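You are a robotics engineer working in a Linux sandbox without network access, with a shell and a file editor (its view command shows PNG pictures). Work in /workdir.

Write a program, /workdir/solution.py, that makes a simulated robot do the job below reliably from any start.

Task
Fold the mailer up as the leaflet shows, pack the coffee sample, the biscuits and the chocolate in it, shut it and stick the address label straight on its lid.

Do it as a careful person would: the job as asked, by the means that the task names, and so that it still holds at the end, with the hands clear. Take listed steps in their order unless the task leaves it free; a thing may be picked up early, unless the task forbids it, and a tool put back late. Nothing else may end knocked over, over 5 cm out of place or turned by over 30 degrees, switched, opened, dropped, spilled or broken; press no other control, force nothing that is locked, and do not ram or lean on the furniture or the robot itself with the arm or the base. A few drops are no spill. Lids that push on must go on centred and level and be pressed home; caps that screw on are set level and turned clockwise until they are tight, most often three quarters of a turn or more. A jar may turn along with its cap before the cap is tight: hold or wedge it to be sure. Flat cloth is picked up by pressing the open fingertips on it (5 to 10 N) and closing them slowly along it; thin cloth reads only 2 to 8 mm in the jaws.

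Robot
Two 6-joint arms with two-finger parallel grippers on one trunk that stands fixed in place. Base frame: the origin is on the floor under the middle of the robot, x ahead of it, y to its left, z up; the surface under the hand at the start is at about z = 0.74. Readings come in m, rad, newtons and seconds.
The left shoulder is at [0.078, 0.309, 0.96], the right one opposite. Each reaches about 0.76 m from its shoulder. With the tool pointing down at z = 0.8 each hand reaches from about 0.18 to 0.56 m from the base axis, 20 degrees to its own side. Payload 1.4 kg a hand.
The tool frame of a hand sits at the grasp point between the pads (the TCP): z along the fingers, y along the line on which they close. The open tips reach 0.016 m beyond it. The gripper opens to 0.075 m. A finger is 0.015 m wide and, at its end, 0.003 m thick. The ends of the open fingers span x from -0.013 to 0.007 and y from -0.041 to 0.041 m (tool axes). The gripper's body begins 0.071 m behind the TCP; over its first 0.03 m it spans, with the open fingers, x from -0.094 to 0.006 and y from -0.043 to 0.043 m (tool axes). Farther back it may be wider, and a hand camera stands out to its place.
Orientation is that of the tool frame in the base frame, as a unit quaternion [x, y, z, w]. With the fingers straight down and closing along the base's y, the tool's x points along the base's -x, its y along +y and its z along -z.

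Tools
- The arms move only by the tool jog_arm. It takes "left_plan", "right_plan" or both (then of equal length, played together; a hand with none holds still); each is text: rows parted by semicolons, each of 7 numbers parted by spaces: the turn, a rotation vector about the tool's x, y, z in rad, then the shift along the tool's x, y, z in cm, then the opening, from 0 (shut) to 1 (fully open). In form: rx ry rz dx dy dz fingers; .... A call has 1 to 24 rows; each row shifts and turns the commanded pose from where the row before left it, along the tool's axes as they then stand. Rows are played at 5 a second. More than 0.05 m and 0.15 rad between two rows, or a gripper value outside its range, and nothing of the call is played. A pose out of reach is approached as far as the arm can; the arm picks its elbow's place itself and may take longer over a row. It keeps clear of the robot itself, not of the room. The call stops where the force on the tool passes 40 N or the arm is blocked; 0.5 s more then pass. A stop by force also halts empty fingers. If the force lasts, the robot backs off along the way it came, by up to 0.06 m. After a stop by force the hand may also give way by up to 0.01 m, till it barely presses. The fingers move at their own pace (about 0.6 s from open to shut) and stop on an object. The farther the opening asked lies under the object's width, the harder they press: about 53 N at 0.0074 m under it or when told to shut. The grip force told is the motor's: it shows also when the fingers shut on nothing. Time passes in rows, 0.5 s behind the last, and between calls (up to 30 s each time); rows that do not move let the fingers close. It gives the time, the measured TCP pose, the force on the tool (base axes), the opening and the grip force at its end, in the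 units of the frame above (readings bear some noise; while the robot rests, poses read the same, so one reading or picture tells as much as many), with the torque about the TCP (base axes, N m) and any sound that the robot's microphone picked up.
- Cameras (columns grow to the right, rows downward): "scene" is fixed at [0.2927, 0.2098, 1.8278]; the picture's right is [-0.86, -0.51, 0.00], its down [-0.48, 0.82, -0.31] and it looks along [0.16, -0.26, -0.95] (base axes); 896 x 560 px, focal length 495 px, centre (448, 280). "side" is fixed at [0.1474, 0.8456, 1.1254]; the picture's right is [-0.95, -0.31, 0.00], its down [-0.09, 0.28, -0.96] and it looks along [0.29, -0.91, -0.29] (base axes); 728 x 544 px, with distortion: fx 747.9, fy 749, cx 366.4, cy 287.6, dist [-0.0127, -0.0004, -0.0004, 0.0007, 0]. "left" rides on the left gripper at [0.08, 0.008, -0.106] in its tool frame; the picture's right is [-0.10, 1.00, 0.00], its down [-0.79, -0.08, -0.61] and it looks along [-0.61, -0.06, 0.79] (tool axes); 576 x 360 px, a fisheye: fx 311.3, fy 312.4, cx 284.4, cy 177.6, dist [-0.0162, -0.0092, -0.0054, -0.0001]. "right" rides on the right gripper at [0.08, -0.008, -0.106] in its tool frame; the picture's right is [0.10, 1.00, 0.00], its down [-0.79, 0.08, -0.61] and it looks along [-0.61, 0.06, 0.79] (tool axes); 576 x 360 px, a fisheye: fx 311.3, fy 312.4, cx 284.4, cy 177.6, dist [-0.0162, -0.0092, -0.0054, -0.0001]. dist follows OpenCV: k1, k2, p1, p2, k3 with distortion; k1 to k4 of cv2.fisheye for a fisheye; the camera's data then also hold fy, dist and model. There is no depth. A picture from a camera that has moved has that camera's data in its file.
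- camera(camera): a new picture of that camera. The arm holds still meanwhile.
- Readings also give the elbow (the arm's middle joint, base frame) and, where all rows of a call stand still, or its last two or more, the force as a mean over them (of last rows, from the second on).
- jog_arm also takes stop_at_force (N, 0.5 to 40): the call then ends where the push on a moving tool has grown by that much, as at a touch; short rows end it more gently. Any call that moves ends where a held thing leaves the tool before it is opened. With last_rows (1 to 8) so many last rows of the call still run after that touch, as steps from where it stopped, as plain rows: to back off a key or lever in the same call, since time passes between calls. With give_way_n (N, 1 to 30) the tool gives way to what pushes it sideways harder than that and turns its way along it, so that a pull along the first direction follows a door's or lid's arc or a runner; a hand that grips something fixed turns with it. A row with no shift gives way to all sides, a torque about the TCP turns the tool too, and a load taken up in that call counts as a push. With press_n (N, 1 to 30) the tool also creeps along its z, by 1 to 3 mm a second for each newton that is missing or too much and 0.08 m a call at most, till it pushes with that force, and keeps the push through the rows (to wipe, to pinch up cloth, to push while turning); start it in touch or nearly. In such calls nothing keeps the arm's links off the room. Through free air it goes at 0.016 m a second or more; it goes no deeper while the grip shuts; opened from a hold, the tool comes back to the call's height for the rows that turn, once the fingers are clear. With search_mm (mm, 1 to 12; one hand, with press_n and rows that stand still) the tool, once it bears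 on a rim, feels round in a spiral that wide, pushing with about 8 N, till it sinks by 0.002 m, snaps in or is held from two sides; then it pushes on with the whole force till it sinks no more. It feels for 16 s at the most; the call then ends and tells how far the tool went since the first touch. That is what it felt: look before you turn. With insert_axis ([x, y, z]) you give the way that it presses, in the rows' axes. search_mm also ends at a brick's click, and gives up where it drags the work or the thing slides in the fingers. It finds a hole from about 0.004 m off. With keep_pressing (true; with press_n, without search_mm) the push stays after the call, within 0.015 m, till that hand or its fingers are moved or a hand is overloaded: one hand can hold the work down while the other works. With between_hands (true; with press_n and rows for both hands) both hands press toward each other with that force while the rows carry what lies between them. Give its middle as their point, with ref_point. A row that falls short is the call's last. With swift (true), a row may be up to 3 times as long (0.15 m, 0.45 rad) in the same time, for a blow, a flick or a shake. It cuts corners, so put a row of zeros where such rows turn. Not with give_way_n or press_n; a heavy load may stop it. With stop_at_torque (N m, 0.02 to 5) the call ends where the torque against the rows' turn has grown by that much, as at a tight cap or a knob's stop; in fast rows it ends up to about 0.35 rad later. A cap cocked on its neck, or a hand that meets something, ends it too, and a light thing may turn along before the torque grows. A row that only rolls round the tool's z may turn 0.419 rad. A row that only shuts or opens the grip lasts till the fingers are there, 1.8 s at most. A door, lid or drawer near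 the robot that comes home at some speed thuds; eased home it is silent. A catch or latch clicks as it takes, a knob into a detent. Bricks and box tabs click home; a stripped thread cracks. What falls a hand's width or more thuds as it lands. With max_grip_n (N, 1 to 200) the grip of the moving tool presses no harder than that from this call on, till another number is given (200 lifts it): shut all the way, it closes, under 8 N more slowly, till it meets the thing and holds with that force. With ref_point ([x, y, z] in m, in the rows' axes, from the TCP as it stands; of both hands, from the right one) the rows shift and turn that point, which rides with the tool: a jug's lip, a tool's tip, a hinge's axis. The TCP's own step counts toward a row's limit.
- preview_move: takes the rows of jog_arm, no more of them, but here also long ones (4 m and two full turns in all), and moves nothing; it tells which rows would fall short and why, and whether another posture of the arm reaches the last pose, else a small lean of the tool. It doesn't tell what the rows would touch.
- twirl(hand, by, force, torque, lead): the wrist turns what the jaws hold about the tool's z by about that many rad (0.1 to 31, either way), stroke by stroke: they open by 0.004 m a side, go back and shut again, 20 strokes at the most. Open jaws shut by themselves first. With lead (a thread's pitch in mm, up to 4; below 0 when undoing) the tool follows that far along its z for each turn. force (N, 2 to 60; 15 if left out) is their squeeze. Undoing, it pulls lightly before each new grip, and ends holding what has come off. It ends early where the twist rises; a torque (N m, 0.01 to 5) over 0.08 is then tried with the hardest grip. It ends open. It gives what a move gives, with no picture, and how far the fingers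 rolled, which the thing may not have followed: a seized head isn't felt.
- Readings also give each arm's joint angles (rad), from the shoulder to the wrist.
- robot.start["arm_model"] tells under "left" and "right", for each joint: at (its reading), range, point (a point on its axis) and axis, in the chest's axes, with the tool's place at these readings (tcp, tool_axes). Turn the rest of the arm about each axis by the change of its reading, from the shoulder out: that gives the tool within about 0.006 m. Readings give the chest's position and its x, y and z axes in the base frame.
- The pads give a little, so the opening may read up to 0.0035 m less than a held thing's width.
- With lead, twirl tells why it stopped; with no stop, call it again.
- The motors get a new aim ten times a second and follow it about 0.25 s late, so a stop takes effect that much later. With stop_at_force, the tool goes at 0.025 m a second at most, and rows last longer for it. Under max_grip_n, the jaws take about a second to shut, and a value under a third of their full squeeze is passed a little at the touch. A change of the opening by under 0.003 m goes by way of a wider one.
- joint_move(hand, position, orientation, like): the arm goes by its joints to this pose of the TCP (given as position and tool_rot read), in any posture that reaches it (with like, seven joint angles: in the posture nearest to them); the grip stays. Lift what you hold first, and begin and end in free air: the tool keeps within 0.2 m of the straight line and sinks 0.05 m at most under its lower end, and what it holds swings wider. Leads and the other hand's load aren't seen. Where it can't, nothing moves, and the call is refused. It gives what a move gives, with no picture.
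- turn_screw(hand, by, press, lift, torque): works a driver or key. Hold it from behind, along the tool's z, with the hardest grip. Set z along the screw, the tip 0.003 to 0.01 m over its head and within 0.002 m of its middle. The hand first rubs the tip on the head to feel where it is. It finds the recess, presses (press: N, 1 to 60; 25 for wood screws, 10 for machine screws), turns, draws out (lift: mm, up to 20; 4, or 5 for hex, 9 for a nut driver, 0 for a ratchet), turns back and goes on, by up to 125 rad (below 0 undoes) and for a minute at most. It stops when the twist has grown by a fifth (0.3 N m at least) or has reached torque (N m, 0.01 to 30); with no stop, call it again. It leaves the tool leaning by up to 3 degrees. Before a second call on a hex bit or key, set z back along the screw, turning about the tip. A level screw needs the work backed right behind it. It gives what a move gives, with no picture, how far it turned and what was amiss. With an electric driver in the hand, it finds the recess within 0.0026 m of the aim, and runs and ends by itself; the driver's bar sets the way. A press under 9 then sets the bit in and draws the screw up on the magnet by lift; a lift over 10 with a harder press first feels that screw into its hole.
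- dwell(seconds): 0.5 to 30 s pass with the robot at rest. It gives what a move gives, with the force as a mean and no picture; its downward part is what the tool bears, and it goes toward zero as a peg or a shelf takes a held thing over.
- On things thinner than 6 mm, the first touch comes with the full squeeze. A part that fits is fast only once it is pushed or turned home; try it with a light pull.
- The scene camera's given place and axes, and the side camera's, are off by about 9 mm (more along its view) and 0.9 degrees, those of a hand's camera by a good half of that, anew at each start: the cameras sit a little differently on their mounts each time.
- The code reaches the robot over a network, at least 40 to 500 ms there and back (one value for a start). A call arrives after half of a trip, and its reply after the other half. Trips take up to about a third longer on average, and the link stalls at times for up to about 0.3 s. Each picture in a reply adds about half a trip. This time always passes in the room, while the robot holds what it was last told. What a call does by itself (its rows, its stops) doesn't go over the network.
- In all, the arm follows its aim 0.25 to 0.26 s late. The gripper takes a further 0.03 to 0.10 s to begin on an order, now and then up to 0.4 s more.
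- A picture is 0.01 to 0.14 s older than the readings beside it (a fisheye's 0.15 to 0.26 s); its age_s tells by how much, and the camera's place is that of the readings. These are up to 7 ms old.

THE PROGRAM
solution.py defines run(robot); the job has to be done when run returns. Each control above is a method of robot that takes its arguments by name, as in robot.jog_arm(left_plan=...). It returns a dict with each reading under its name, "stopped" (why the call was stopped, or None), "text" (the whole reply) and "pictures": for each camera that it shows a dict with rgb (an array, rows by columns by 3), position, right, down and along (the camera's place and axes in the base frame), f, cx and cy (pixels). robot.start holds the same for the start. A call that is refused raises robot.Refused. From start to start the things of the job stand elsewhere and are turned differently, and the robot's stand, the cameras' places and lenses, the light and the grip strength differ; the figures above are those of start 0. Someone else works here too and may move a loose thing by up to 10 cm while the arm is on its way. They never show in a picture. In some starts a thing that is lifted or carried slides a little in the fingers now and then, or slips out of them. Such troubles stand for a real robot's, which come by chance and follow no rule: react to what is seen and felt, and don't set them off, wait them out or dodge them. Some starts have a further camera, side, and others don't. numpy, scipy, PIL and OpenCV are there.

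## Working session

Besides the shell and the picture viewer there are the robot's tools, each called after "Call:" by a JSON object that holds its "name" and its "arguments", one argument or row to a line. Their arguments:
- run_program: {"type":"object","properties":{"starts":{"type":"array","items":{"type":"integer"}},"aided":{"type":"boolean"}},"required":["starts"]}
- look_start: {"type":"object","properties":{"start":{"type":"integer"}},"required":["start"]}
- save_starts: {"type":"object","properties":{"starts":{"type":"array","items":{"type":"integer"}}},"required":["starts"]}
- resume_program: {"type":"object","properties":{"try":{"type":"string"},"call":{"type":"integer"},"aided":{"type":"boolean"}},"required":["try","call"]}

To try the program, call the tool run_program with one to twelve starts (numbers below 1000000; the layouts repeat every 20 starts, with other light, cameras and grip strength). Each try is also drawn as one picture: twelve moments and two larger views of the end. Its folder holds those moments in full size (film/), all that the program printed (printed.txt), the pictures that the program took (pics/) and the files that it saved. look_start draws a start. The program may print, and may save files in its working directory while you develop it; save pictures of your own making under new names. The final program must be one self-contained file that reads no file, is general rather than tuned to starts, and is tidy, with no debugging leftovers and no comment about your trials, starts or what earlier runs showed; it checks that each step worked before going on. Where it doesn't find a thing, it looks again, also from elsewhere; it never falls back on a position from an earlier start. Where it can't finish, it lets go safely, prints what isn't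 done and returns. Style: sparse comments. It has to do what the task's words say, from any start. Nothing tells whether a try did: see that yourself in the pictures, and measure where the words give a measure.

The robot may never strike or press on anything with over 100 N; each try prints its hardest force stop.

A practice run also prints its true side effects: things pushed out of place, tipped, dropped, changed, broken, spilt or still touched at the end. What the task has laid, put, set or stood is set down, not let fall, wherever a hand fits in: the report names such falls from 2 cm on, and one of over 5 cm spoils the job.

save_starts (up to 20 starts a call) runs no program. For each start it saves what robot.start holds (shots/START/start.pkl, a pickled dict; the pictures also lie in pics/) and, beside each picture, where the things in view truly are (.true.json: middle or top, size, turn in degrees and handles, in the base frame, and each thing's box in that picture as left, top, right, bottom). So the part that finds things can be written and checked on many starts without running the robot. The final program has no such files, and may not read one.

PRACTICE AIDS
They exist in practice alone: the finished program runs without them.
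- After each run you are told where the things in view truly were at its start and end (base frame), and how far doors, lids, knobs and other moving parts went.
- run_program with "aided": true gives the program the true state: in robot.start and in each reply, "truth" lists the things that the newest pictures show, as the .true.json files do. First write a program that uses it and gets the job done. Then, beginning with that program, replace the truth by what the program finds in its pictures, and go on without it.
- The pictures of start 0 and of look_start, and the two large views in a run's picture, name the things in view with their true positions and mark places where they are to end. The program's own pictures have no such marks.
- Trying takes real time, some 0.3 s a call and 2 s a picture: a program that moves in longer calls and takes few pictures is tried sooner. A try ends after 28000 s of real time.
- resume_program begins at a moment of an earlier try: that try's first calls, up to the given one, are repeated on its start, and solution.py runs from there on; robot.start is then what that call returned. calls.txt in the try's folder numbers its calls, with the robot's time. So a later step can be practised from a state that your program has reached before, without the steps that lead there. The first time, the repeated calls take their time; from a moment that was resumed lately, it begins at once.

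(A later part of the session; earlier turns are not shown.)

```bash
cd /workdir; cat src/lid.py; cat src/pack.py
```

```text
class Closing(Packing):
    def close(self, place):
        if self.angles["lid"] < 35:
            self.bring(place)
            for side in HANDS:
                name = f"{side} wing"
                self.until(lambda: self.angles[name] > 88, lambda: self.fold_wing(side), f"the {name} is not folded in", [name, "lid", "tuck"], tries=4)
            self.clear()
            self.until(lambda: self.angles["tuck"] > 38, lambda: self.perform(Closing.bend_tuck, zip(HANDS)), "the tuck flap is not bent", ["lid", "tuck"])
        self.until(self.is_shut, lambda: self.perform(Closing.shut_lid, zip(HANDS)), "the lid is not shut", ["lid", "tuck", "back"], tries=2)

    def is_shut(self):
        if not self.shut and self.angles["lid"] > 35:
            self.inspect_lid()
        return self.shut

    def inspect_lid(self):
        """Looks from the side whether any card stands above the mailer's walls."""
        arm = self.rig.left
        poses = ([self.touch((-0.03, v, z), tool(-75, 20), width=OPEN, give=(10, 10, 20))] for z in (0.15, 0.19) for v in (0.2, 0.16))
        self.go(arm, self.plan(arm, poses, [])[0], settle=False)
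        self.observe(hands=[arm.name])
        self.shut = self.rig.robot is None or card_above(self.views[1], self.frame) < 0.12
        if self.shut:
            self.angles.update(shut_at(np.clip(self.angles["back"], 83, 90)))
        self.observe("lid", "tuck", hands=[arm.name])
        self.park(arm)

    def take_tuck(self, arm, bends=(None,)):
        """Pinches the tuck flap from above. Returns the steps that turn it about its crease and back, if that is asked."""
        def touches(aside, to):
            lid, now = self.angles["lid"], self.angles["tuck"]

            def at(angles, back=0, **options):
                return self.edge_touch(arm, "tuck", (270, arm.side * 10, 0), angles, aside, back, **options)

            path = [at({}, back, width=0.04) for back in (0.07, 0)]
            if to is None:
                return path
            for share in np.linspace(0, 1, 6):
                angles = {"lid": lid - (to - 87) * share, "tuck": now + share * (to - now)}
                path.append(at(angles, push=-5 * fold({**self.angles, **angles})[NAMES.index("lid"), :3, 0], without=("tuck",)))
            return path + [at({"lid": lid, "tuck": 0.5 * to}, back, without=("tuck",)) for back in (0.07, 0)]

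        steps = self.approach(arm, lambda: (touches(aside, to) for to in bends for aside in (35, 45, 55)))
        self.pinch(arm, steps)
        return steps[1:]

    def fold_wing(self, side):
        """While the other hand steadies the lid, one finger swings the wing round toward the second, behind the lid."""
        arm, name, s = self.rig.arms[side], f"{side} wing", SIDES[side]
        other = self.rig.other(arm)
        if not other.holding:
            self.let_go(arm)
            self.take_tuck(other)
            self.rig.move({other: Step(other.goal, -5 * UP)})
            self.observe("lid")

        def touches(lean):
            now = self.angles[name]
            turn = rot((0, -1, 0), self.angles["back"] + self.angles["lid"] - 90) @ tool(-s * 90, lean)

            def along(a, radius, off, width, force=0.0):
                at, face = (self.on(name, (186, s * (81.5 + radius), z - off), {name: a}) for z in (0, 1))
                return self.touch(at, turn, pad(turn, width, vec(-1, 0, 0)), width, push=force * unit(face - at),
                                  angles={name: a}, without=(name,) * bool(force))

            path = [along(now, radius, 22, 0.055) for radius in (80, 45)]
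            for a, radius, off, width in ((10, 45, 5, 0.055), (35, 45, 4, 0.055), (60, 44, 3, 0.06), (85, 40, 2, 0.06), (100, 37, 2, 0.058),
                                          (115, 34, 2, 0.05), (135, 31, 2, 0.04), (155, 24, 2, 0.022), (172, 17, 2, 0.008)):
                if a > now:
                    path.append(along(a, radius, off, width, 2.0 if a < 150 else 0.1))
            return path

        self.rig.move({arm: self.approach(arm, lambda: map(touches, (60, 54, 66, 48)))}, speed=0.05, spin=30)
        self.rig.set_width(arm, 0.005 if self.angles[name] < 45 else 0)
        st(arm, self.frame, "wing")
        self.rig.move({arm: [Step(pose(-0.008 * self.frame[:3, 0]) @ arm.goal, width=0.04, speed=0.02)]})
        self.rig.move({arm: arm.goal @ pose((0, 0, -0.06))}, speed=0.08)
        self.angles[name] = 96.0

    def bend_tuck(self, hand):
        arm = self.rig.arms[hand]
        steps = self.take_tuck(arm, (103, 96, 90))
        self.rig.move({arm: steps[:-2]}, speed=0.06, spin=30)
        self.rig.wait(2)
        self.rig.move({arm: steps[-1]}, speed=0.06, spin=30)
        self.angles["tuck"] = 1.05 * self.planned[-1].angles["tuck"]
        self.let_go(arm)

    def shut_lid(self, hand):
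        """One finger draws the lid down by its tuck flap and steers that in; the other then presses it home."""
        arm, back = self.rig.arms[hand], self.angles["back"]
        other, upright = self.rig.other(arm), 90 - back

        def touches(aside):
            def on(name, u, off, lid, tuck, lean, width, force):
                angles = {"lid": upright + lid, "tuck": tuck}
                at, face = (self.on(name, (u, 0, z - off), angles) for z in (0, 1))
                turn = rot((0, -1, 0), lean) @ tool(-arm.side * 90, np.interp(lid, (0, 58), (aside, aside / 3)))
                tip = pad(turn, width, vec(-1 if name == "tuck" else 1, 0, 0)) + vec(0.005, 0, 0)
                return self.touch(at, turn, tip, width, push=force * unit(face - at), angles=angles, without=("tuck", "lid") * bool(force))

            start, now = self.angles["lid"] - upright, self.angles["tuck"]
            path = [on("tuck", 287, off, start, now, 0, 0.058, 0) for off in (30, 10)]
            # The lid gives way as the flap bends, but must leave the flap's edge above the front wall.
            for onward, most, tuck, off, lean, force in ((17, 68, now + 6, 4, 0, 0.3), (32, 68, now + 14, 3, 0, 0.7), (47, 62, 79, 2, 2, 1.4),
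                                                         (53, 54, 100, 2, 2, 2.4), (59, 53, 114, 2, 4, 3)):
                path.append(on("tuck", 287, off, min(start + onward, most), tuck, lean, 0.058 if tuck < 110 else 0.053, force))
            path += [on("tuck", 286, 2, 61, 114, 12, 0.053, 3), on("tuck", 284, 2, 69, 110, 19, 0.056, 3)]
            for lid, lean, width, force in ((74, 14, 0.058, 3), (77, 9, 0.063, 3), (81, 3, 0.069, 3), (86, -5, OPEN, 4), (92, -8, OPEN, 8)):
                path.append(on("lid", 124 + 850 * width, 1.5, lid, 90, lean, width, force))
            return path + [on("lid", 186, 85, 90, 90, 0, OPEN, 0)]

        steps = self.approach(arm, lambda: map(touches, (30, 40, 48)))
        self.angles.update(self.planned[4].angles)
        stages = (13, 25, back, 0), (-2, 12, back, 0), (-2, 4, back, 0)
        stop = self.plan(other, (self.wall_touches(other, "back", stages, aside, lean) for lean in (20, 12) for aside in (40, 48, 30)), steps[3:])
        self.rig.move({arm: steps[:4]}, speed=0.05, spin=30)
        self.go(other, stop[0], ahead=None)
        self.rig.move({other: stop[1:]}, speed=0.03)
        probe(self, "held", "lid", "tuck", eyes=(None,))
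        self.rig.move({arm: steps[4:6]}, speed=0.04)
        self.rig.wait(1)
        probe(self, "bent", "lid", "tuck", "front", eyes=(None,))
        self.rig.move({arm: steps[6:8]}, speed=0.04)
        self.rig.wait(1)
        probe(self, "in", "lid", "tuck", eyes=(None,))
        self.rig.move({arm: steps[8:-1]}, speed=0.03, spin=15)
        probe(self, "home", "lid", "tuck", eyes=(None,))
        self.rig.wait(2)
        self.rig.move({other: stop[0]})
        self.rig.move({arm: steps[-1]})
        self.angles.update(lid=upright + 92, tuck=80)
        self.clear()

    def square_up(self, place, hand):
        """Squeezes the front and back walls upright against the lid, and takes the mailer to a place between them."""
        front = self.rig.arms[hand]
        back = self.rig.other(front)

        def squeeze(arm, name, frame, others):
            now = min(self.angles[name], 87)
            stages = (27, 25, now, 0), (2, 12, now, 0), (2, 4, now, 0), (2, 2, 91, 4), (2, 2, 93, 8)
            choices = (self.wall_touches(arm, name, stages, aside, lean, frame=frame) for lean in (20, 12, 30) for aside in (40, 30, 48, 20))
            return self.plan(arm, choices, others)

        paths = {back: [], front: []}
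        for frame, order in ((self.frame, 1), (place, -1)):
            behind = squeeze(back, "back", frame, [])
            paths[back] += behind[::order]
            paths[front] += squeeze(front, "front", frame, behind)[::order]
        self.go(back, paths[back][0], ahead=paths[back][1:])
        self.go(front, paths[front][0], ahead=None)
        for first, last, speed in ((1, 3, 0.04), (3, 5, 0.01), (5, 6, 0.025)):
            self.rig.move({arm: steps[first:last] for arm, steps in paths.items()}, speed=speed)
        self.frame = place
        self.rig.wait(2)
        self.rig.move({arm: steps[6:] for arm, steps in paths.items()}, speed=0.03)
        self.angles.update(shut_at(89.5), front=91)
        self.clear()
        self.observe("shut")


class Packing(Folding):
    def pack(self, place):
        self.bring(place)
        while len(self.stowed) < len(PACKS):
            for name in PACKS:
                if name not in self.stowed:
                    self.seek_pack(name)
            left = [name for name in PACKS if name not in self.stowed]
            near = sorted(left, key=lambda name: self.pack_range(name, "left"))
            name, hand, drawn = self.choose(Packing.stow, [(n, "left", False) for n in left] + [(near[0], "left", True)] + [(n, "right", False) for n in left])
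            self.until(lambda: name in self.stowed, lambda: self.stow_again(name), f"the {name} is not packed", tries=5)

    def return_board(self):
        def drag():
            self.drag_board(self.rig.arms[HANDS[int(self.board[1, 3] < 0)]], -self.board_shift)

        with contextlib.suppress(Failed):
            self.until(lambda: np.linalg.norm(self.board_shift) < 0.02, drag, "the board is not back")

    def pack_range(self, name, hand):
        return np.linalg.norm((self.packs[name][:3, 3] - self.rig.arms[hand].chain.point[0])[:2])

    def seek_pack(self, name):
        if self.rig.robot:
            self.seek(lambda view: self.see_pack(view, name), f"the {name}", self.packs.pop(name, None))

    def seek(self, see, what, last):
        """Looks for a thing from above, and then with the hands' cameras from several places."""
        if see(self.rig.look()):
            return
        self.clear()
        if see(self.rig.look()):
            return
        for arm in sorted(self.rig.arms.values(), key=lambda a: 0 if last is None else -a.side * last[1, 3]):
            for x, y, toward, lean in ((0.27, 0.4, 10, 0), (0.38, 0.3, 0, 25), (0.32, 0.1, -30, 10), (0.3, 0.5, 30, 10)):
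                self.go(arm, Step(pose((x, arm.side * y, 0.99), tool(arm.side * toward, lean)), width=OPEN), settle=False)
                if see(self.rig.look(arm)) or see(self.rig.look()):
                    return
            self.park(arm)
        raise Failed(f"{what} is not to be seen")

    def stow_again(self, name):
        self.seek_pack(name)
        if self.lies_well(name):
            self.stowed.append(name)
        else:
            self.perform(Packing.stow, [(name, hand, drawn) for drawn in (False, True) for hand in HANDS])

    def lies_well(self, name):
        """Whether a pack lies in the mailer, clear of where the lid's flaps will come."""
        return (np.abs(apply(inv(self.frame) @ self.packs[name], corners(PACKS[name]))[:, :2]) < (0.051, 0.069)).all()

    def approach_pack(self, arm, name, choices, **options):
        def look():
            before = self.packs[name]
            if self.rig.robot and not any(self.see_pack(self.rig.look(eye), name, centre=before[:2, 3], span=(0.13, 0.13)) for eye in (arm, None)):
                raise Failed(f"the {name} is not to be seen")
            return min(distance(before @ pose(0 * UP, rz(a)), self.packs[name]) for a in (0, 180))

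        return self.approach(arm, choices, look, **options)

    def drag_board(self, arm, shift):
        """Slides the board with both fingertips pressed on it, and notes how far it has been taken from its place."""
        def find():
            if self.rig.robot:
                self.park(arm)
                self.see_board(self.rig.look())
            return self.board

        def touches(along, lean):
            at, drag = apply(before, (along, 0, BOARD[2] / 2)), 3 * unit(shift)
            turn = tool(heading(at - arm.chain.point[0]), lean)
            path = (0, 0.035, 0, 0), (0, 0.004, 0, 0), (0, 0, 3, 0), (0, 0, 9, 0), (0, 0, 9, 1), (1, 0, 9, 1), (1, 0, 3, 0), (1, 0.035, 0, 0)
            return [self.touch_at(np.eye(4), at + s * shift + z * UP, turn, tip=(0.0065, 0, 0.016), width=0.06, without=("board", *PACKS)[:1 + 3 * s],
                                  push=self.frame[:3, :3].T @ (pull * drag - force * UP)) for s, z, force, pull in path]

        before = find()
        steps = self.plan(arm, (touches(along, lean) for along in (0, -0.04, 0.04, -0.08, 0.08) for lean in (15, 30, 42)), supple=1)
        self.go(arm, steps[0], ahead=steps)
        self.rig.move({arm: steps[1:]}, speed=0.04)
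        self.put_board(pose(shift) @ before)
        shift = find()[:3, 3] - before[:3, 3]
        self.board_shift = self.board_shift + shift
        self.packs.update({name: pose(shift) @ T for name, T in self.packs.items() if name not in self.stowed})
        note("   board dragged", shift * 1e3) if self.rig.robot else None

    def draw_pack(self, arm, name):
        """Draws a pack that lies too far off nearer, with both fingertips hooked behind it or else pressed on it."""
        for _ in range(2):
            excess = self.pack_range(name, arm.name) - 0.6
            if excess > 0.015 and self.packs[name][2, 3] > TABLE + BOARD[2] / 2 + PACKS[name][2] / 2:
                self.drag_board(arm, excess * unit((arm.chain.point[0] - self.packs[name][:3, 3]) * (1, 1, 0)))
                self.seek_pack(name)
        size, way = PACKS[name], max(self.pack_range(name, arm.name) - 0.46, 0.02)

        def frame():
            T = self.packs[name]
            return T @ pose(size[2] / 2 * UP, rz(90 * np.sign(T[:3, 1] @ (T[:3, 3] - arm.chain.point[0]))))

        def touches(lean, depth):
            x, press = (size[1] / 2 + depth * np.tan(np.radians(lean)), 0) if depth else (0.012 - size[1] / 2, 5)
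            path = [(-size[1] / 2, 0.035, 0), (x + 0.6 * depth, 0.02, 0), (x + 0.6 * depth, -depth, 0),
                    (x, -depth, press), (x - way, -depth, press), (x - way + 0.008, 0.02, 0)]
            return [self.touch_at(frame(), (x, 0, z), tool(0, lean), tip=(0.0065, 0, 0.016), width=0.05, push=-force * UP, without=(name,))
                    for x, z, force in path]

        ways = (25, 0.009), (35, 0.009), (45, 0.009), (53, 0.007), (55, 0.005), (45, 0), (53, 0)
        steps = self.approach_pack(arm, name, lambda: itertools.starmap(touches, ways))
        self.rig.move({arm: steps[:2]}, speed=0.05, settle=True)
        self.rig.move({arm: steps[2:]}, speed=0.06)
        self.packs[name] = pose(-way * frame()[:3, 0]) @ self.packs[name]

    def stow(self, name, hand, drawn):
        """Takes a pack across its width and lays it on the others in the middle of the mailer."""
        rig, arm, size = self.rig, self.rig.arms[hand], PACKS[name]
        if drawn:
            self.draw_pack(arm, name)

        def touches(frame, web, lean, heights, width, give):
            low = 0.0035 + 0.007 * np.sin(np.radians(lean)) - size[2] / 2
            return [self.touch_at(frame, (low + z) * UP, tool(web, lean), width=width, give=give, without=(name, "floor")) for z in heights]

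        def bed():
            return self.frame @ pose((self.bed_height(name) + size[2] / 2 - self.frame[2, 3]) * UP, rz(90))

        def taking(lean):
            return (touches(self.packs[name], web, lean, (0.035, 0), min(size[1] + 0.022, OPEN), (6, 0, 0)) for web in (0, 180))

        def laying(lean):
            return (touches(bed(), web, lean, (TABLE + 0.11 - bed()[2, 3], 0.008, 0), size[1] + 0.012, (4, 0, 4)) for web in (180, 0))

        def room(job, lean):
            job.plan(arm, taking(lean), supple=1, limit=0.003), job.plan(arm, laying(lean), supple=1, limit=0.005)

        lean, = self.choose(room, ((0,), (15,), (30,)))
        down, = self.approach_pack(arm, name, lambda: taking(lean), supple=1, limit=0.006)
        rig.move({arm: down}, speed=0.06, settle=True)
        rig.grip(arm, size[1] - 0.007, size[1] + 0.003, 20)
        taken, source = arm.goal, self.packs.pop(name)
        ends = [(x * (size[0] / 2 - 0.01), y * (size[1] / 2 - 0.01), 0) for x in (-1, 0, 1) for y in (-1, 1)]
        with arm.carrying(np.c_[apply(inv(taken) @ source, ends), [0.012] * 6]):
            try:
                rig.move({arm: pose(0.035 * UP) @ taken}, speed=0.08)
                self.observe(hands=[opposite(hand)])
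                above, *_ = self.plan(arm, laying(lean), supple=1)
                self.go(arm, above.pose)
                self.observe(hands=[hand])
                above, near, down = self.plan(arm, laying(lean), supple=1)
                if rig.robot and arm.width < size[1] - 0.01:
                    raise Failed(f"the {name} slipped out")
                self.go(arm, above.pose)
            except Failed:
                if rig.robot and arm.width > size[1] - 0.01:
                    self.go(arm, pose(0.035 * UP) @ taken)
                    rig.move({arm: taken}, speed=0.05, settle=True)
                    self.packs[name] = source
                raise
        rig.move({arm: near.pose}, speed=0.07, settle=True)
        rig.move({arm: Step(down.pose, -2 * UP)}, speed=0.015)
        st(arm, self.frame, "laid")
        rig.set_width(arm, down.width)
        rig.move({arm: above}, speed=0.1)
        self.packs[name] = bed()
        if rig.robot is None:
            self.stowed.append(name)
```

```bash
cd /workdir; cat lg.sh; echo; ./lg.sh 087_start70 "CHECKPOINT bend_tuck" | head -50; echo ======; ./lg.sh 087_start62 "CHECKPOINT bend_tuck" | head -60
```

```text
#!/bin/bash
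# lg.sh run [from-pattern] [width] : compact logs of all starts of a run
for d in /workdir/runs/$1*; do echo == $(basename $d); sed -n "/${2:-calibration}/,\$p" $d/dbg.txt | grep -v "chose take_side\|chose room\|gripped" | sed -E 's/ \{.(prev|came).*//; s/\(the readings.*//; s/; the commanded pose.*//; s/ [LR]bear=(9[0-9]|100)\/(89|90)//g; s/ [LR]top=80\/8[0-9]//g; s/  */ /g; s/\[ /[/g; s/ \]/]/g; s/ $//' | grep -vE "see.*\) err \[-?[0-2]\.[0-9]? -?[0-2]\.[0-9]?\] -?[01]\.[0-9] [0-9/]*$" | cut -c1-${3:-170}; done

== 087_start70
[1133] CHECKPOINT bend_tuck_left t=1092 real=1853 pics=200
[1136] see (0.340 -0.033 1) err [4.5 -0.6] 0.1 764/874 lid=-2/-1 tuck=50/52
[1136] chose shut_lid 0 left lack 0.0
[1145] see (0.339 -0.033 1) err [4.1 -0.6] -0.2 312/382
[1156] probe held [-4.1 -0.3] lid=44 tuck=87
[1160] probe bent [-0.1 -0.4] lid=58 tuck=118 front=90
[1164] probe in [0.9 -0.4] lid=66 tuck=123
[1167] probe home [-1.1 -0.4] lid=75 tuck=109
[1179] see (0.336 -0.032 1) err [3.7 0.5] 0.5 906/986 lid=43 tuck=66/72 back=86
[1183] see (0.336 -0.033 2) err [3.7 0.1] 0.6 637/811 tuck=66/72
[1183] card above 0.41 3605
[1185] see (0.336 -0.032 2) err [3.7 0.2] 0.5 664/787 lid=41/45 tuck=71/72
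[1187] chose shut_lid 0 left lack 1.1
[1197] see (0.336 -0.033 2) err [3.8 -0.2] 0.7 170/183
[1209] probe held [-3.7 1.3] lid=82 tuck=66
[1213] probe bent [1.3 2.2] lid=77 tuck=80 front=90
[1217] probe in [5.4 4.] lid=80 tuck=78
[1220] probe home [5.4 4.] lid=91 tuck=39
[1232] see (0.340 -0.026 -3) err [3.2 -0.4] 0.3 882/937 lid=55 tuck=53 back=86
[1236] see (0.340 -0.026 -3) err [3.2 -0.5] 0.3 635/719 front=86/91
[1236] card above 0.38 3591
[1238] see (0.340 -0.026 -3) err [3.1 -0.5] 0.3 643/718 lid=55/57 tuck=56/57 front=86/91
[1240] STAGE FAILED the lid is not shut (it did not take)
[1243] see (0.339 -0.026 -3) err [1.5 -0.3] 0.4 991/1031 back=85 lid=55 front=88 tuck=53 Lwing=100 Rwing=105/92
[1243] chose close 0 (0.360 -0.040 0) lack 0.0
[1247] see (0.339 -0.026 -3) err [1.6 -0.5] 0.4 730/803 Lwing=100/94
[1247] card above 0.39 3595
[1249] see (0.339 -0.026 -3) err [1.4 -0.5] 0.4 742/805 lid=55/57 tuck=56/57 Lwing=100/94
[1251] chose shut_lid 0 left lack 0.0
[1261] see (0.339 -0.027 -3) err [1.9 -1.1] 0.3 225/233 Rwing=105/92 Lwing=100/94
[1280] probe held [-1.9 1.] lid=81 tuck=61
[1284] probe bent [5. 3.4] lid=77 tuck=82 front=91
[1288] probe in [5. 3.4] lid=80 tuck=76
[1291] probe home [6. 3.4] lid=91 tuck=40
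[1305] see (0.347 -0.024 -5) err [2.3 -0.] 0.3 1001/1032 lid=56 tuck=53 back=85 Rwing=105/92
[1309] see (0.347 -0.024 -5) err [2.3 -0.2] 0.2 724/785 Lwing=100/94
[1309] card above 0.38 3581
[1311] see (0.346 -0.024 -5) err [2.1 -0.2] 0.2 735/786 lid=56/58 tuck=57/57 Lwing=100/94
[1313] chose shut_lid 0 left lack 0.0
[1324] see (0.347 -0.024 -5) err [2.7 -0.8] 0.4 218/225 Rwing=105/92 Lwing=100/94
[1343] probe held [-1.8 0.6] lid=82 tuck=60
[1347] probe bent [5. 3.2] lid=78 tuck=80 front=91
[1351] probe in [6. 3.3] lid=81 tuck=75
[1354] probe home [7. 3.3] lid=91 tuck=39
[1366] see (0.356 -0.021 -8) err [1.5 -0.3] 0.2 1024/1057 lid=56 tuck=53 back=85 Rwing=105/92
[1370] see (0.356 -0.021 -8) err [1.4 -0.5] 0.2 719/781 Lwing=100/94
[1370] card above 0.39 3498
[1372] see (0.356 -0.021 -8) err [1.4 -0.5] 0.2 719/780 lid=56/58 tuck=54/57 Lwing=100/94
[1374] STAGE FAILED the lid is not shut (it did not take)
======
== 087_start62
[1227] CHECKPOINT bend_tuck_left t=1346 real=2232 pics=198
[1230] see (0.344 -0.040 -0) err [0.6 -0.4] 0.0 955/1046 lid=-2/-1 tuck=49/49 Linner=99/93
[1230] chose shut_lid 0 left lack 0.0
[1240] see (0.343 -0.040 -0) err [0.4 -0.5] -0.2 500/562 Linner=99/93
[1253] probe held [-0.4 0.5] lid=37 tuck=90
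[1257] probe bent [-0.4 0.5] lid=48 tuck=125
[1261] probe in [-0.4 0.5] lid=54 tuck=130
[1264] probe home [-1.4 0.5] lid=41 tuck=129
[1276] see (0.372 0.059 15) err [0.1 -0.5] 0.9 1120/1229 lid=23/25 tuck=47/76 back=86 Linner=99/93
[1276] chose shut_lid 1 right lack 0.2
[1288] see (0.371 0.059 14) err [-0.2 -0.8] 0.3 353/415 tuck=47/76 Rinner=99/92
[1311] probe held [0.3 0.7] lid=83 tuck=64
[1315] probe bent [5.9 -1.8] lid=82 tuck=68 front=88
[1319] probe in [5.9 -1.8] lid=85 tuck=66
[1322] probe home [6.9 -2.] lid=92 tuck=34
[1334] see (0.377 0.057 16) err [-0.3 -0.8] 0.6 1001/1059 lid=61/58 tuck=11/53 back=86 Linner=99/94
[1338] see (0.377 0.057 16) err [-0.3 -0.9] 0.3 605/740 Linner=99/94 tuck=11/53
[1338] card above 0.39 3416
[1340] see (0.377 0.057 16) err [-0.3 -1.] 0.3 680/736 lid=56/58 tuck=52/53 Linner=99/94
[1342] STAGE FAILED the lid is not shut (it did not take)
[1345] see (0.377 0.057 16) err [-0.4 -0.9] 0.6 1067/1088 back=86 lid=57/58 front=86 tuck=51/53 Lwing=100/94 Rwing=94 Linner=99/94
[1345] chose close 0 (0.360 -0.040 0) lack 0.0
[1349] see (0.377 0.056 16) err [-0.4 -1.1] 0.3 686/755 Lwing=100/94 Linner=99/94
[1349] card above 0.39 3487
[1351] see (0.377 0.056 16) err [-0.3 -1.1] 0.3 689/755 lid=57/58 tuck=49/53 Lwing=100/94 Linner=99/94
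[1353] chose shut_lid 1 right lack 0.2
[1365] see (0.377 0.058 16) err [-0.4 0.3] -0.1 194/207 Lwing=100/94 Linner=99/94
[1386] probe held [2.2 -1.] lid=88 tuck=53
[1390] probe bent [6.8 -3.3] lid=84 tuck=70 front=91
[1394] probe in [7.7 -3.6] lid=85 tuck=65
[1397] probe home [7.7 -3.6] lid=92 tuck=30
[1409] see (0.384 0.056 18) err [-0.1 -0.7] -0.0 1004/1040 lid=60/59 tuck=22/48 back=86 Lwing=100/94 Linner=99/94
[1413] see (0.384 0.056 18) err [-0.1 -0.8] -0.1 649/770 Lwing=100/94 Linner=99/94 tuck=22/48
[1413] card above 0.37 3443
[1415] see (0.384 0.056 18) err [-0.1 -0.9] -0.1 704/773 lid=57/59 tuck=48/48 Lwing=100/94 Linner=99/94
[1417] chose shut_lid 1 right lack 0.2
[1429] see (0.384 0.057 17) err [-0.3 0.2] -0.6 208/209 Lwing=100/94 Linner=99/94
[1452] probe held [2.2 -0.9] lid=88 tuck=48
[1456] probe bent [7. -2.4] lid=87 tuck=61 front=91
[1460] probe in [7. -2.4] lid=90 tuck=44
[1463] probe home [7.9 -2.7] lid=92 tuck=32
[1475] see (0.380 0.047 20) err [0.1 -0.7] 0.2 958/1037 lid=60 tuck=57/49 back=86 Lwing=100/93 Linner=99/94
[1479] see (0.379 0.047 20) err [0. -0.9] 0.2 663/761 Lwing=100/93 Linner=99/94 tuck=57/49
[1479] card above 0.37 3474
[1481] see (0.379 0.046 20) err [-0. -1.] 0.2 716/763 lid=58/59 tuck=48/49 Lwing=100/93 Linner=99/94
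[1483] STAGE FAILED the lid is not shut (it did not take)
[1486] see (0.379 0.047 20) err [0. -0.8] 0.5 1018/1067 back=86 lid=58 front=104 tuck=42/49 Lwing=106/93 Rwing=96 Linner=99/94
[1486] chose close 0 (0.360 -0.040 0) lack 0.0
[1490] see (0.379 0.047 20) err [-0.1 -0.6] 0.0 691/784 Lwing=106/93 Linner=99/94 tuck=42/49 front=104/91
[1490] card above 0.36 3566
[1492] see (0.379 0.047 20) err [-0.1 -0.6] -0.0 693/779 lid=58/59 tuck=46/49 Lwing=106/93 Linner=99/94 front=104/91
[1494] chose shut_lid 1 right lack 0.2
[1505] see (0.379 0.048 20) err [-0.3 0.3] -0.2 209/220 Lwing=106/93 front=104/91 Linner=99/94
[1528] probe held [6.8 0.4] lid=88 tuck=48
[1532] probe bent [7.8 0.1] lid=87 tuck=60 front=91
[1536] probe in [7.8 0.1] lid=91 tuck=39
[1539] probe home [9.1 0.7] lid=92 tuck=34
[1551] see (0.375 0.042 20) err [-0.6 -0.9] 0.6 973/1037 lid=62/59 tuck=17 back=86 Lwing=106/93 Linner=99/94
[1555] see (0.375 0.042 20) err [-0.9 -0.9] 0.5 649/781 Lwing=106/93 Linner=99/94 tuck=17/49 front=104/91
```

```bash
cd /workdir; cat src/job.py; cat src/rig.py
```

```text
def pad(turn, width, side):
    """The end of the inner pad of that finger which stands toward the given direction."""
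    return vec(0.001, np.sign(turn[:, 1] @ side) * width / 2, 0.016)


class Bench:
    """What is known of the table, and the ways of bringing a hand to work on it."""

    def __init__(self, rig, frame):
        self.rig, self.frame, self.angles = rig, frame, dict.fromkeys(NAMES, 0.0)
        self.things, self.packs, self.stowed, self.locked = {}, {}, [], set()
        self.board, self.board_shift, self.shut = None, np.zeros(3), False
        self.label, self.pinched, self.labelled = None, None, False
        self.views, self.lack, self.retry = [], 0.0, 0

    def observe(self, *parts, hands=HANDS):
        """Looks where the mailer is and how the given parts stand. Returns how far it has moved."""
        if self.rig.robot is None:
            return 0.0
        self.views = [self.rig.look()] + [self.rig.look(self.rig.arms[hand]) for hand in hands]
        frame, angles, agree, seen = self.track(self.angles, self.loose_parts() if self.shut and parts else parts, 0)
        if agree < max(60, 0.6 * seen):
            self.views = [self.rig.look(eye) for eye in (None, *self.rig.arms.values())]
            back = min(self.angles["back"], 48)
            guesses = [angles, {**self.angles, "floor": 0}] + [{**self.angles, "back": back, "floor": back}] * self.may_tip()
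            frame, angles, agree, seen = max((self.track(guess, self.loose_parts(), 12) for guess in guesses), key=lambda t: t[2] - 0.4 * t[3])
            if agree < max(60, 0.45 * seen):
                raise Failed("the mailer is not seen clearly")
        moved, self.frame, self.angles = distance(frame, self.frame), frame, angles
        if self.shut:
            self.angles.update(shut_at(np.clip(angles["back"], 80, 91)))
        return moved

    def may_tip(self):
        return not self.locked and bool(self.angles["back"] > 10)

    def loose_parts(self):
        if self.shut:
            return ["shut", "front"]
        fast = [part for part in PARTS if "front ear" in part and self.angles[part] > 72]
        return [part for part in PARTS if (bool(self.stowed) if "wing" in part else part not in fast and part.split()[0] not in self.locked)]

    def track(self, angles, parts, habit):
        return track(self.views, self.frame, angles, parts, habit)

    def survey(self, views):
        """Notes the packs, the label and what else stands on the table."""
        for view in views:
            if "board" not in self.things or not view.hand:
                self.see_board(view)
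            for name in PACKS:
                if name not in self.stowed and (name not in self.packs or not view.hand):
                    self.see_pack(view, name)
            if self.pinched is None and (self.label is None or not view.hand):
                self.see_label(view)
            if not view.hand:
                leaflet = find_leaflet(view)
                if leaflet is not None:
                    self.things["leaflet"] = cuboid("leaflet", leaflet @ LEANING, LEAFLET, 0.015)
                for k, outline in enumerate(find_clutter(view)):
                    self.things[k] = block("clutter", pose((0, 0, TABLE + 0.03)), outline, 0.03, 0.005)

    def see_board(self, view):
        frame = find_solid(view, view.evidence("board"), BOARD, TABLE + BOARD[2] / 2, (0.5, 0), (0.25, 0.55), range(0, 180, 4))
        if frame is not None:
            self.put_board(frame)
        return frame is not None

    def put_board(self, frame):
        self.board, self.things["board"] = frame, cuboid("board", frame, BOARD, 0.006)
        self.rig.covers = [self.things["board"]]

    def see_pack(self, view, name, **where):
        frame = find_pack(view, name, TABLE + BOARD[2], **where)
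        if frame is not None:
            on_board = "board" in self.things and block_gaps([self.things["board"]], frame[:3, 3] * (1, 1, 0) + TABLE * UP)[0] < 0.005
            bottom = self.bed_height(name) if self.inside(frame) else TABLE + on_board * BOARD[2]
            if abs(bottom - TABLE - BOARD[2]) > 0.002:
                frame = find_pack(view, name, bottom, frame[:2, 3], (0.05, 0.05))
        if frame is not None:
            self.packs[name] = frame
        return frame is not None

    def see_label(self, view, **where):
        frame = find_label(view, **where)
        if frame is not None:
            self.label = frame
            self.things["feeder"] = cuboid("feeder", frame @ pose((0.041, 0, -FEEDER[2] / 2)), FEEDER, 0.012)
        return frame is not None

    def inside(self, frame):
        return self.angles["left inner"] > 80 and (np.abs(apply(inv(self.frame), frame[:3, 3])[:2]) < (0.059, 0.085)).all()

    def bed_height(self, name):
        return TABLE + 2 * HALF + sum(PACKS[other][2] for other in self.stowed if other != name)

    def blocks(self, angles={}, without=(), margin=0.005, frame=None):
        card = card_blocks(self.frame if frame is None else frame, {**self.angles, **angles}, margin)
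        packs = [cuboid(name, T, PACKS[name], margin) for name, T in self.packs.items()]
        return [TABLE_BLOCK, *(b for b in [*self.things.values(), *card, *packs] if b[0] not in without)]

    def touch(self, at, turn, tip=TIP, width=0.0, give=(0, 0, 0), push=(0, 0, 0), speed=None, angles={}, without=(), frame=None):
        """A touch given in the mailer's frame."""
        T = self.frame if frame is None else frame
        return Touch(apply(T, at), T[:3, :3] @ turn, self.blocks(angles, without, frame=frame), vec(*tip), width, give, T[:3, :3] @ push, speed, angles)

    def touch_at(self, frame, at, turn, **options):
        """A touch given in another frame than the mailer's."""
        T = inv(self.frame) @ frame
        return self.touch(apply(T, at), T[:3, :3] @ turn, **options)

    def on(self, name, point, angles={}):
        """Where a point of the flat blank (mm) lies once the creases are bent."""
        return apply(fold({**self.angles, **angles})[NAMES.index(name)], vec(*point) / 1000)

    def clearance(self, arm, steps=None):
        other = self.rig.other(arm)
        return Clearance(arm, other, ([Step(other.goal)] if other.holding else []) if steps is None else steps)

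    def plan(self, arm, choices, others=None, supple=15.0, limit=0.007):
        """The steps of the first choice of touches that has room, else of the one that lacks least."""
        best, clearance = None, self.clearance(arm, others)
        for k, touches in enumerate(choices):
            steps, (lack, what) = fit_path(clearance, touches, supple)
            if best is None or lack < best[0]:
                best, self.planned = (lack, what, steps, k), touches
            if lack < 0.002:
                break
        note("  plan", sys._getframe(1).f_code.co_name, sys._getframe(2).f_code.co_name, arm.name, "lack %.1f" % (best[0] * 1e3), best[1], "choice", best[3]) if VERBOSE or self.rig.robot and best[0] > 0.002 else None
        if best[0] > limit:
            raise Failed(f"the {arm.name} hand has no room ({best[1]})")
        self.lack = max(self.lack, best[0])
        return best[2]

    def choose(self, task, options):
        """The first option with which a rehearsal of the task finds room, else the one with which it lacks least."""
        best, failure = None, Failed("there is no room on the table")
        for k, option in enumerate(options):
            twin = copy.deepcopy(self, {id(self.rig.robot): None, id(self.views): []})
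            twin.lack = 0.0
            try:
                task(twin, *option)
            except Failed as e:
                failure = e
                note("   option", k, show(option), e) if VERBOSE else None
                continue
            if best is None or twin.lack + 0.0002 * k < best[0]:
                best = twin.lack + 0.0002 * k, option, k
            if best[0] < 0.002 + 0.0004 * k:
                break
        if best is None:
            raise failure
        note(" chose", task.__name__, best[2], show(best[1]), "lack %.1f" % (best[0] * 1e3)) if self.rig.robot or VERBOSE else None
        return best[1]

    def perform(self, task, options):
        return task(self, *self.choose(task, options))

    def until(self, done, act, what, parts=(), tries=3, keep=None):
        """Repeats an act until a look at the given parts shows its result; starts afresh after a mishap."""
        why = "it did not take"
        for k in range(tries):
            if done():
                return
            try:
                self.retry = k
                act()
                self.observe(*parts)
            except Failed as e:
                if self.rig.robot is None:
                    raise
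                why = e
                note("MISHAP", what, e)
                self.clear(keep if self.angles["back"] > 75 and k % 3 < 2 else None)
                self.observe(*dict.fromkeys([*parts, *["floor", "back"] * self.may_tip()]))
        if not done():
            raise Failed(f"{what} ({why})")

    def go(self, arm, step, settle=True, ahead=()):
        """Takes a hand to a step by a free way, and the other hand out of the way of that and the steps ahead."""
        step, other = step if isinstance(step, Step) else Step(step), self.rig.other(arm)
        self.let_go(arm)
        width = arm.grip * OPEN if step.width is None else step.width
        if not other.holding and gap(other.goal, parked(other))[0] > 0.02 and ahead is not None:
            reads = other.aim[None]
            if self.clearance(other, [step, *ahead]).lack(reads, other.error(other.q)[None], other.width, [TABLE_BLOCK])[0][-2] > -0.01:
                self.park(other)
        way = [step.pose]
        if self.rig.robot:
            way = find_way(self.clearance(arm, [Step(other.goal)]), step.pose, width, self.blocks(margin=0.012))
            if way is None:
                raise Failed(f"the {arm.name} hand has no free way")
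            self.rig.move({arm: [Step(T, width=width) for T in way]}, speed=0.22, spin=32, settle=settle)
        else:
            self.rig.play({arm: [arm.row(arm.as_read(step.pose), arm.lead, width / OPEN)]})

    def park(self, arm):
        if gap(arm.goal, parked(arm))[0] > 0.02:
            try:
                self.go(arm, parked(arm), settle=False, ahead=None)
            except Failed:
                self.rig.move({arm: arm.goal @ pose((0, 0, -0.05))}, speed=0.06)
                self.go(arm, parked(arm), settle=False, ahead=None)

    def approach(self, arm, choices, look=None, **options):
        """Plans and goes to the first step; anew, if the work is then seen to lie elsewhere. Returns the other steps."""
        look, moved = look or (lambda: self.observe(hands=[arm.name])), 1.0
        for _ in range(5):
            steps = self.plan(arm, choices(), **options)
            self.go(arm, steps[0], ahead=steps[1:])
            if moved < 0.008 or self.rig.other(arm).holding:
                return steps[1:]
            moved = look()
            if moved < 0.001:
                return steps[1:]
        raise Failed("the work does not lie still")

    def work(self, arm, choices, spots, force=20):
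        """Like approach, with the other hand pressing the mailer down at one of the spots (u, v, opening)."""
        other, moved = self.rig.other(arm), 1.0
        for _ in range(5):
            steps = self.plan(arm, choices(), [])
            swept = list({b[1].tobytes(): b for t in self.planned for b in self.blocks(t.angles) + self.blocks()}.values())
            if other.holding and any(np.linalg.norm(apply(inv(self.frame), other.tip)[:2] - s[:2]) < 0.012 for s in spots):
                T = other.holding.pose
                stay = Touch(apply(T, TIP), T[:3, :3], swept, TIP, other.holding.width, (0, 0, 0))
                if fit_path(self.clearance(other, steps), [stay])[1][0] < 0.004:
                    self.go(arm, steps[0])
                    return steps[1:]

            def touches(u, v, width, web):
                path = [self.touch((u, v, z), tool(web, 10), TIP, width, (0, 40, 80)) for z in (0.03, 0.005)]
                return [path[0], replace(path[1], blocks=swept)]

            outward = self.outward(other)
            above, down = self.plan(other, [touches(*spot, outward + turn) for spot in spots for turn in (0, 10)], steps, 0.1)
            self.let_go(other)
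            self.go(arm, steps[0])
            self.go(other, above, ahead=None)
            if moved < 0.008 or (moved := self.observe()) < 0.001:
                self.press(other, down, TABLE + 2 * HALF, force)
                return steps[1:]
        raise Failed("the mailer does not lie still")

    def outward(self, arm):
        """The heading, in the mailer's frame, in which an arm reaches for it."""
        return heading(self.frame[:3, :3].T @ (self.frame[:3, 3] - arm.chain.point[0]))

    def press(self, arm, step, height, force):
        ends = apply(step.pose, [(x, 0, 0.016) for x in (-0.0055, 0.0065)])
        T = pose((height - ends[:, 2].min()) * UP) @ step.pose
        self.rig.move({arm: [Step(pose(0.004 * UP) @ T, speed=0.05), Step(T, -3 * UP, speed=0.007), Step(T, -force * UP)]})
        arm.holding = step

    def pinch(self, arm, steps, least=0.001, most=0.005):
        """Goes on to a grip on the card; the hand will later leave the way it came."""
        arm.holding = Step(arm.goal, width=steps[0].width)
        self.rig.move({arm: steps[0]}, speed=0.08)
        self.rig.settle(arm, within=0.0015)
        arm.leaving = inv(arm.goal) @ arm.holding.pose
        self.rig.grip(arm, least, most)

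    def let_go(self, *arms):
        for arm in (arm for arm in arms if arm.holding):
            self.rig.move({arm: arm.goal})
            if arm.leaving is not None:
                self.rig.set_width(arm, min(arm.holding.width, 0.035))
            away = pose(0.025 * UP) @ arm.goal if arm.leaving is None else arm.goal @ arm.leaving
            arm.holding = arm.leaving = None
            self.rig.move({arm: away}, speed=0.09)

    def clear(self, keep=None):
        """Lets go, and takes the hands out of the way, but for one that is to keep its grip."""
        for arm in sorted(self.rig.arms.values(), key=lambda a: a.holding is not None):
            squeezing = arm.width > arm.grip * OPEN + 0.001
            if not (arm is keep and arm.holding and squeezing):
                if squeezing and not arm.holding:
                    self.rig.set_width(arm, min(arm.width + 0.02, OPEN))
                self.let_go(arm)
                self.park(arm)


class Failed(Exception):
    pass


TIP = vec(0, 0, 0.016)
OPEN = 0.075
FRICTION = np.radians([0.3, 0.72, 0.58, 0.46, 0.4, 0.47])
PLAY = np.radians([0.12, 0.05, 0.05, 0.2, 0.2, 0.6])
STIFFNESS = vec(75, 75, 75, 12, 12, 10)
FLEX = np.radians([0, 0.06, 0.04, 0.45, 0.5, 0])
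# Calibration of an arm: joint offsets, shift and tilt of its base, shift and turn of its camera, wrist flex.
CAL_SIGMA = np.r_[[0.012, 0.02, 0.02, 0.04, 0.04, 0.06], [0.01] * 3, [0.008] * 3, [0.004] * 3, [0.007] * 3, [0.003] * 2]


def tool(web, lean=0.0, toward=None):
    """Fingers down with their webs at one heading, then leant to point toward another (degrees)."""
    toward = web if toward is None else toward
    return rot(rz(toward)[:, 1], -lean) @ rz(web) @ DOWN


def at_tip(p, R, tip=TIP):
    return pose(np.asarray(p, float) - R @ tip, R)


@dataclass
class Step:
    """A true pose of the tool, the force to exert there, the opening, and the speed of the way to it."""
    pose: np.ndarray
    push: tuple = (0, 0, 0)
    width: float = None
    speed: float = None


class Arm:
    def __init__(self, name, start):
        self.name, self.side = name, SIDES[name]
        self.chain = Chain(start["arm_model"][name], np.array(start["chest position"]))
        self.cal, self.load = np.zeros(len(CAL_SIGMA)), np.zeros((0, 4))
        self.holding = self.leaving = None
        self.take(start)
        self.grip = min(1.0, self.width / OPEN)
        self.rebase()

    def take(self, reply):
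        self.read = pose(reply[self.name + "_position"], Rot.from_quat(reply[self.name + "_tool_rot"]).as_matrix())
        self.q = self.chain.ik(self.read)[0]
        self.width = reply[self.name + "_grip_width"]
        self.force = np.array(reply[self.name + "_force"])

    def rebase(self, sent=None):
        self.sent, self.aim, self.lead, self.push = self.read if sent is None else sent, self.read, np.zeros(6), np.zeros(3)

    def error(self, q, cal=None):
        """The motion that takes the tool from where it is read to where it is."""
        cal = self.cal if cal is None else cal
        T, pts, axes = self.chain.frames(q)
        masses = np.array([(pts[1] + pts[2]) / 2, (pts[2] + pts[3]) / 2, pts[3], apply(T, (-0.04, 0, -0.11))])
        lever = masses[None] - pts[:, None]
        torque = 9.81 * (lever[..., 0] * axes[:, None, 1] - lever[..., 1] * axes[:, None, 0])
        load = (torque * vec(1.4, 1.0, 0.5, 1.0) * (np.arange(6)[:, None] <= vec(1, 2, 3, 5))).sum(1)
        flex = FLEX + np.r_[0, 0, 0, cal[18:20], 0]
        base = pose(pts[0]) @ twist(cal[6:12]) @ pose(-pts[0])
        return base @ self.chain.fk(q + cal[:6] + flex * load) @ inv(T)

    def true(self, read):
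        return self.error(self.chain.ik(read)[0]) @ read

    def as_read(self, goal):
        read = goal
        for _ in range(4):
            read = inv(self.error(self.chain.ik(read)[0])) @ goal
        return read

    @property
    def pose(self):
        return self.true(self.read)

    @property
    def goal(self):
        return self.true(self.aim)

    @property
    def tip(self):
        return apply(self.pose, TIP)

    @contextlib.contextmanager
    def carrying(self, balls):
        self.load = balls
        try:
            yield
        finally:
            self.load = balls[:0]

    def room(self, goal):
        return self.chain.ik(self.as_read(goal))[1]

    def bent(self, aim, push, lead=0):
        """The motion from a pose as read to the command that pushes there, with the joints led on by their friction."""
        q = self.chain.ik(aim)[0]
        T, points, axes = self.chain.frames(q)
        return self.chain.fk(q + lead + np.cross(axes, apply(T, TIP) - points) @ push / STIFFNESS) @ inv(T)

    def row(self, aim, lead, grip):
        self.aim, self.lead, self.grip = aim, lead, grip
        return self.bent(aim, self.push, lead) @ aim, grip


def plans(arms, rows):
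    """The arguments of a call for rows that hold a commanded pose and an opening for each arm."""
    out = {}
    for arm, column in zip(arms, zip(*rows)):
        poses = [arm.sent] + [T for T, _ in column]
        steps = [inv(A) @ B for A, B in zip(poses, poses[1:])]
        numbers = [[*rotvec(T[:3, :3]), *T[:3, 3] * 100, grip] for T, (_, grip) in zip(steps, column)]
        out[arm.name + "_plan"] = ";".join(" ".join("%.5f" % x for x in row) for row in numbers)
    return out


class Rig:
    """Both arms and the cameras. Without a robot it only pretends to move, for rehearsals."""

    def __init__(self, robot):
        self.robot = robot
        self.arms = {name: Arm(name, robot.start) for name in HANDS}
        self.left, self.right = self.arms["left"], self.arms["right"]
        self.scene_cal, self.covers = np.zeros(6), []
        self.heard = ""

    def other(self, arm):
        return self.left if arm is self.right else self.right

    def call(self, tool, **arguments):
        try:
            reply = getattr(self.robot, tool)(**arguments)
        except self.robot.Refused as e:
            raise Failed(f"a call was refused: {e}")
        self.heard += reply["text"]
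        return reply

    def play(self, commands, **options):
        """Plays lists of commanded poses and openings."""
        if self.robot is None:
            for arm in commands:
                arm.read, arm.width = arm.aim, arm.grip * OPEN
            return
        todo, spare = list(zip(*commands.values())), 8
        while todo:
            rows, sent = [], [a.sent for a in commands]
            while todo and len(rows) < 24:
                parts = int((np.array([gap(S, T) for S, (T, _) in zip(sent, todo[0])]) / (0.048, 0.145)).max()) + 1
                rows.append([(blend(S, T, 1 / parts), grip) for S, (T, grip) in zip(sent, todo[0])])
                sent = [T for T, _ in rows[-1]]
                todo = todo[parts == 1:]
            # A row that falls short would shift all later ones unnoticed, so it is left out.
            if max(distance(arm.sent, T) for row in rows for arm, (T, _) in zip(commands, row)) > 0.008:
                short = re.findall(r"fall short: row (\d+)", self.call("preview_move", **plans(commands, rows))["text"])
                if short:
                    k = min(map(int, short))
                    rows, todo, spare = rows[:k - 1], rows[k:] + todo, spare - 1
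            stopped = None
            if rows:
                reply = self.call("jog_arm", **plans(commands, rows), **options)
                stopped = reply["stopped"]
                for arm, (T, _) in zip(commands, rows[-1]):
                    arm.sent = T
                for arm in self.arms.values():
                    arm.take(reply)
            if stopped and "left the tool" in stopped and spare > 0:
                others = {a: (a.sent, a.grip) for a in self.arms.values() if a not in commands}
                for arm in self.arms.values():
                    arm.sent = arm.read
                near = np.argmin([sum(gap(a.read, T)[0] for a, (T, _) in zip(commands, row)) for row in rows])
                todo = [(*row, *others.values()) for row in rows[near:] + todo]
                commands, spare = [*commands, *others], spare - 2
            elif stopped or spare < 0:
                for arm in self.arms.values() if stopped else commands:
                    arm.rebase(None if stopped else arm.sent)
                raise Failed(f"a move ended early: {stopped or 'the arm has no room'}")

    def move(self, paths, speed=0.16, spin=24.0, settle=False):
        """Takes the arms together through their lists of steps or true poses."""
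        paths = {a: [s if isinstance(s, Step) else Step(s) for s in (p if isinstance(p, list) else [p])] for a, p in paths.items()}
        marks = {a: [(a.aim, a.push, a.grip)] for a in paths}
        for k in range(max(map(len, paths.values()))):
            legs, n = {}, 1
            for a, path in paths.items():
                step, (aim, push, grip) = path[min(k, len(path) - 1)], marks[a][-1]
                goal = a.as_read(step.pose)
                legs[a] = aim, goal, push, np.array(step.push, float), grip if step.width is None else step.width / OPEN
                shift, turn = gap(aim, goal)
                n = max(n, 5 * shift / (step.speed or speed), 5 * np.degrees(turn) / spin, np.abs(step.push - push).max() / 4)
            n = int(np.ceil(n - 0.1))
            for a, (aim, goal, push, force, grip) in legs.items():
                marks[a] += [(blend(aim, goal, s), push + s * (force - push), grip) for s in np.arange(1, n + 1) / n]
        joints = {a: a.chain.ik(np.array([m[0] for m in marks[a]])) for a in paths}
        for a, (_, room) in joints.items():
            if room[1:].min() < min(0.01, room[0] - 0.005):
                raise Failed(f"the {a.name} arm cannot reach {np.round(marks[a][-1][0][:3, 3], 3)}")
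        rows = {a: [] for a in paths}
        for a, (q, _) in joints.items():
            for (aim, a.push, grip), change in zip(marks[a][1:], np.diff(q, axis=0)):
                rows[a].append(a.row(aim, np.clip(a.lead + 6 * change, -FRICTION, FRICTION), grip))
        self.play(rows)
        if settle:
            self.settle(*paths)

    def settle(self, *arms, within=0.0008):
        """Takes up what friction has left between the aim and the reading."""
        for _ in range(4):
            rows = {}
            for a in arms:
                shift, turn = gap(a.aim, a.read)
                if shift > within or turn > 0.008:
                    miss = a.chain.ik(a.aim)[0] - a.q
                    pulling = miss * (a.lead + miss) > 0.5 * FRICTION * np.abs(miss)
                    lead = np.where(pulling, a.lead + miss, 0.8 * FRICTION * np.sign(miss))
                    lead = np.clip(np.where(np.abs(miss) > 0.0012, lead, a.lead), -3 * FRICTION, 3 * FRICTION)
                    rows[a] = [a.row(a.aim, lead, a.grip)]
            if not rows:
                return
            self.play(rows)

    def set_width(self, arm, width, squeeze=200):
        self.play({arm: [arm.row(arm.aim, arm.lead, width / OPEN)]}, max_grip_n=squeeze)

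    def wait(self, seconds):
        if self.robot:
            self.call("dwell", seconds=seconds)

    def grip(self, arm, least, most, squeeze=200):
        """Shuts the fingers and makes sure that they hold something of that width."""
        self.set_width(arm, 0, squeeze)
        note("  gripped", arm.name, arm.width * 1e3) if self.robot else None
        if self.robot and not least <= arm.width <= most:
            raise Failed(f"the {arm.name} hand missed its grip")

    def look(self, arm=None):
        """A picture from a hand or the scene camera, placed where the camera truly is."""
        name = arm.name if arm else "scene"
        view = View(self.call("camera", camera=name)["pictures"][name])
        view.told, view.hand = view.T, arm and arm.name
        if arm:
            view.q, view.tool, view.width = arm.q, arm.read, arm.width
        view.T, balls = self.placed(view), []
        for each in self.arms.values():
            _, _, centres, radii = arm_balls(each, each.read, each.width)
            balls.append(np.c_[apply(each.error(each.q), centres), radii])
        view.prepare(np.concatenate(balls), self.covers)
        return view

    def placed(self, view, cal=None):
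        if view.hand is None:
            return view.told @ twist(self.scene_cal if cal is None else cal)
        arm = self.arms[view.hand]
        cal = arm.cal if cal is None else cal
        return arm.error(view.q, cal) @ view.told @ twist(cal[12:18])
```

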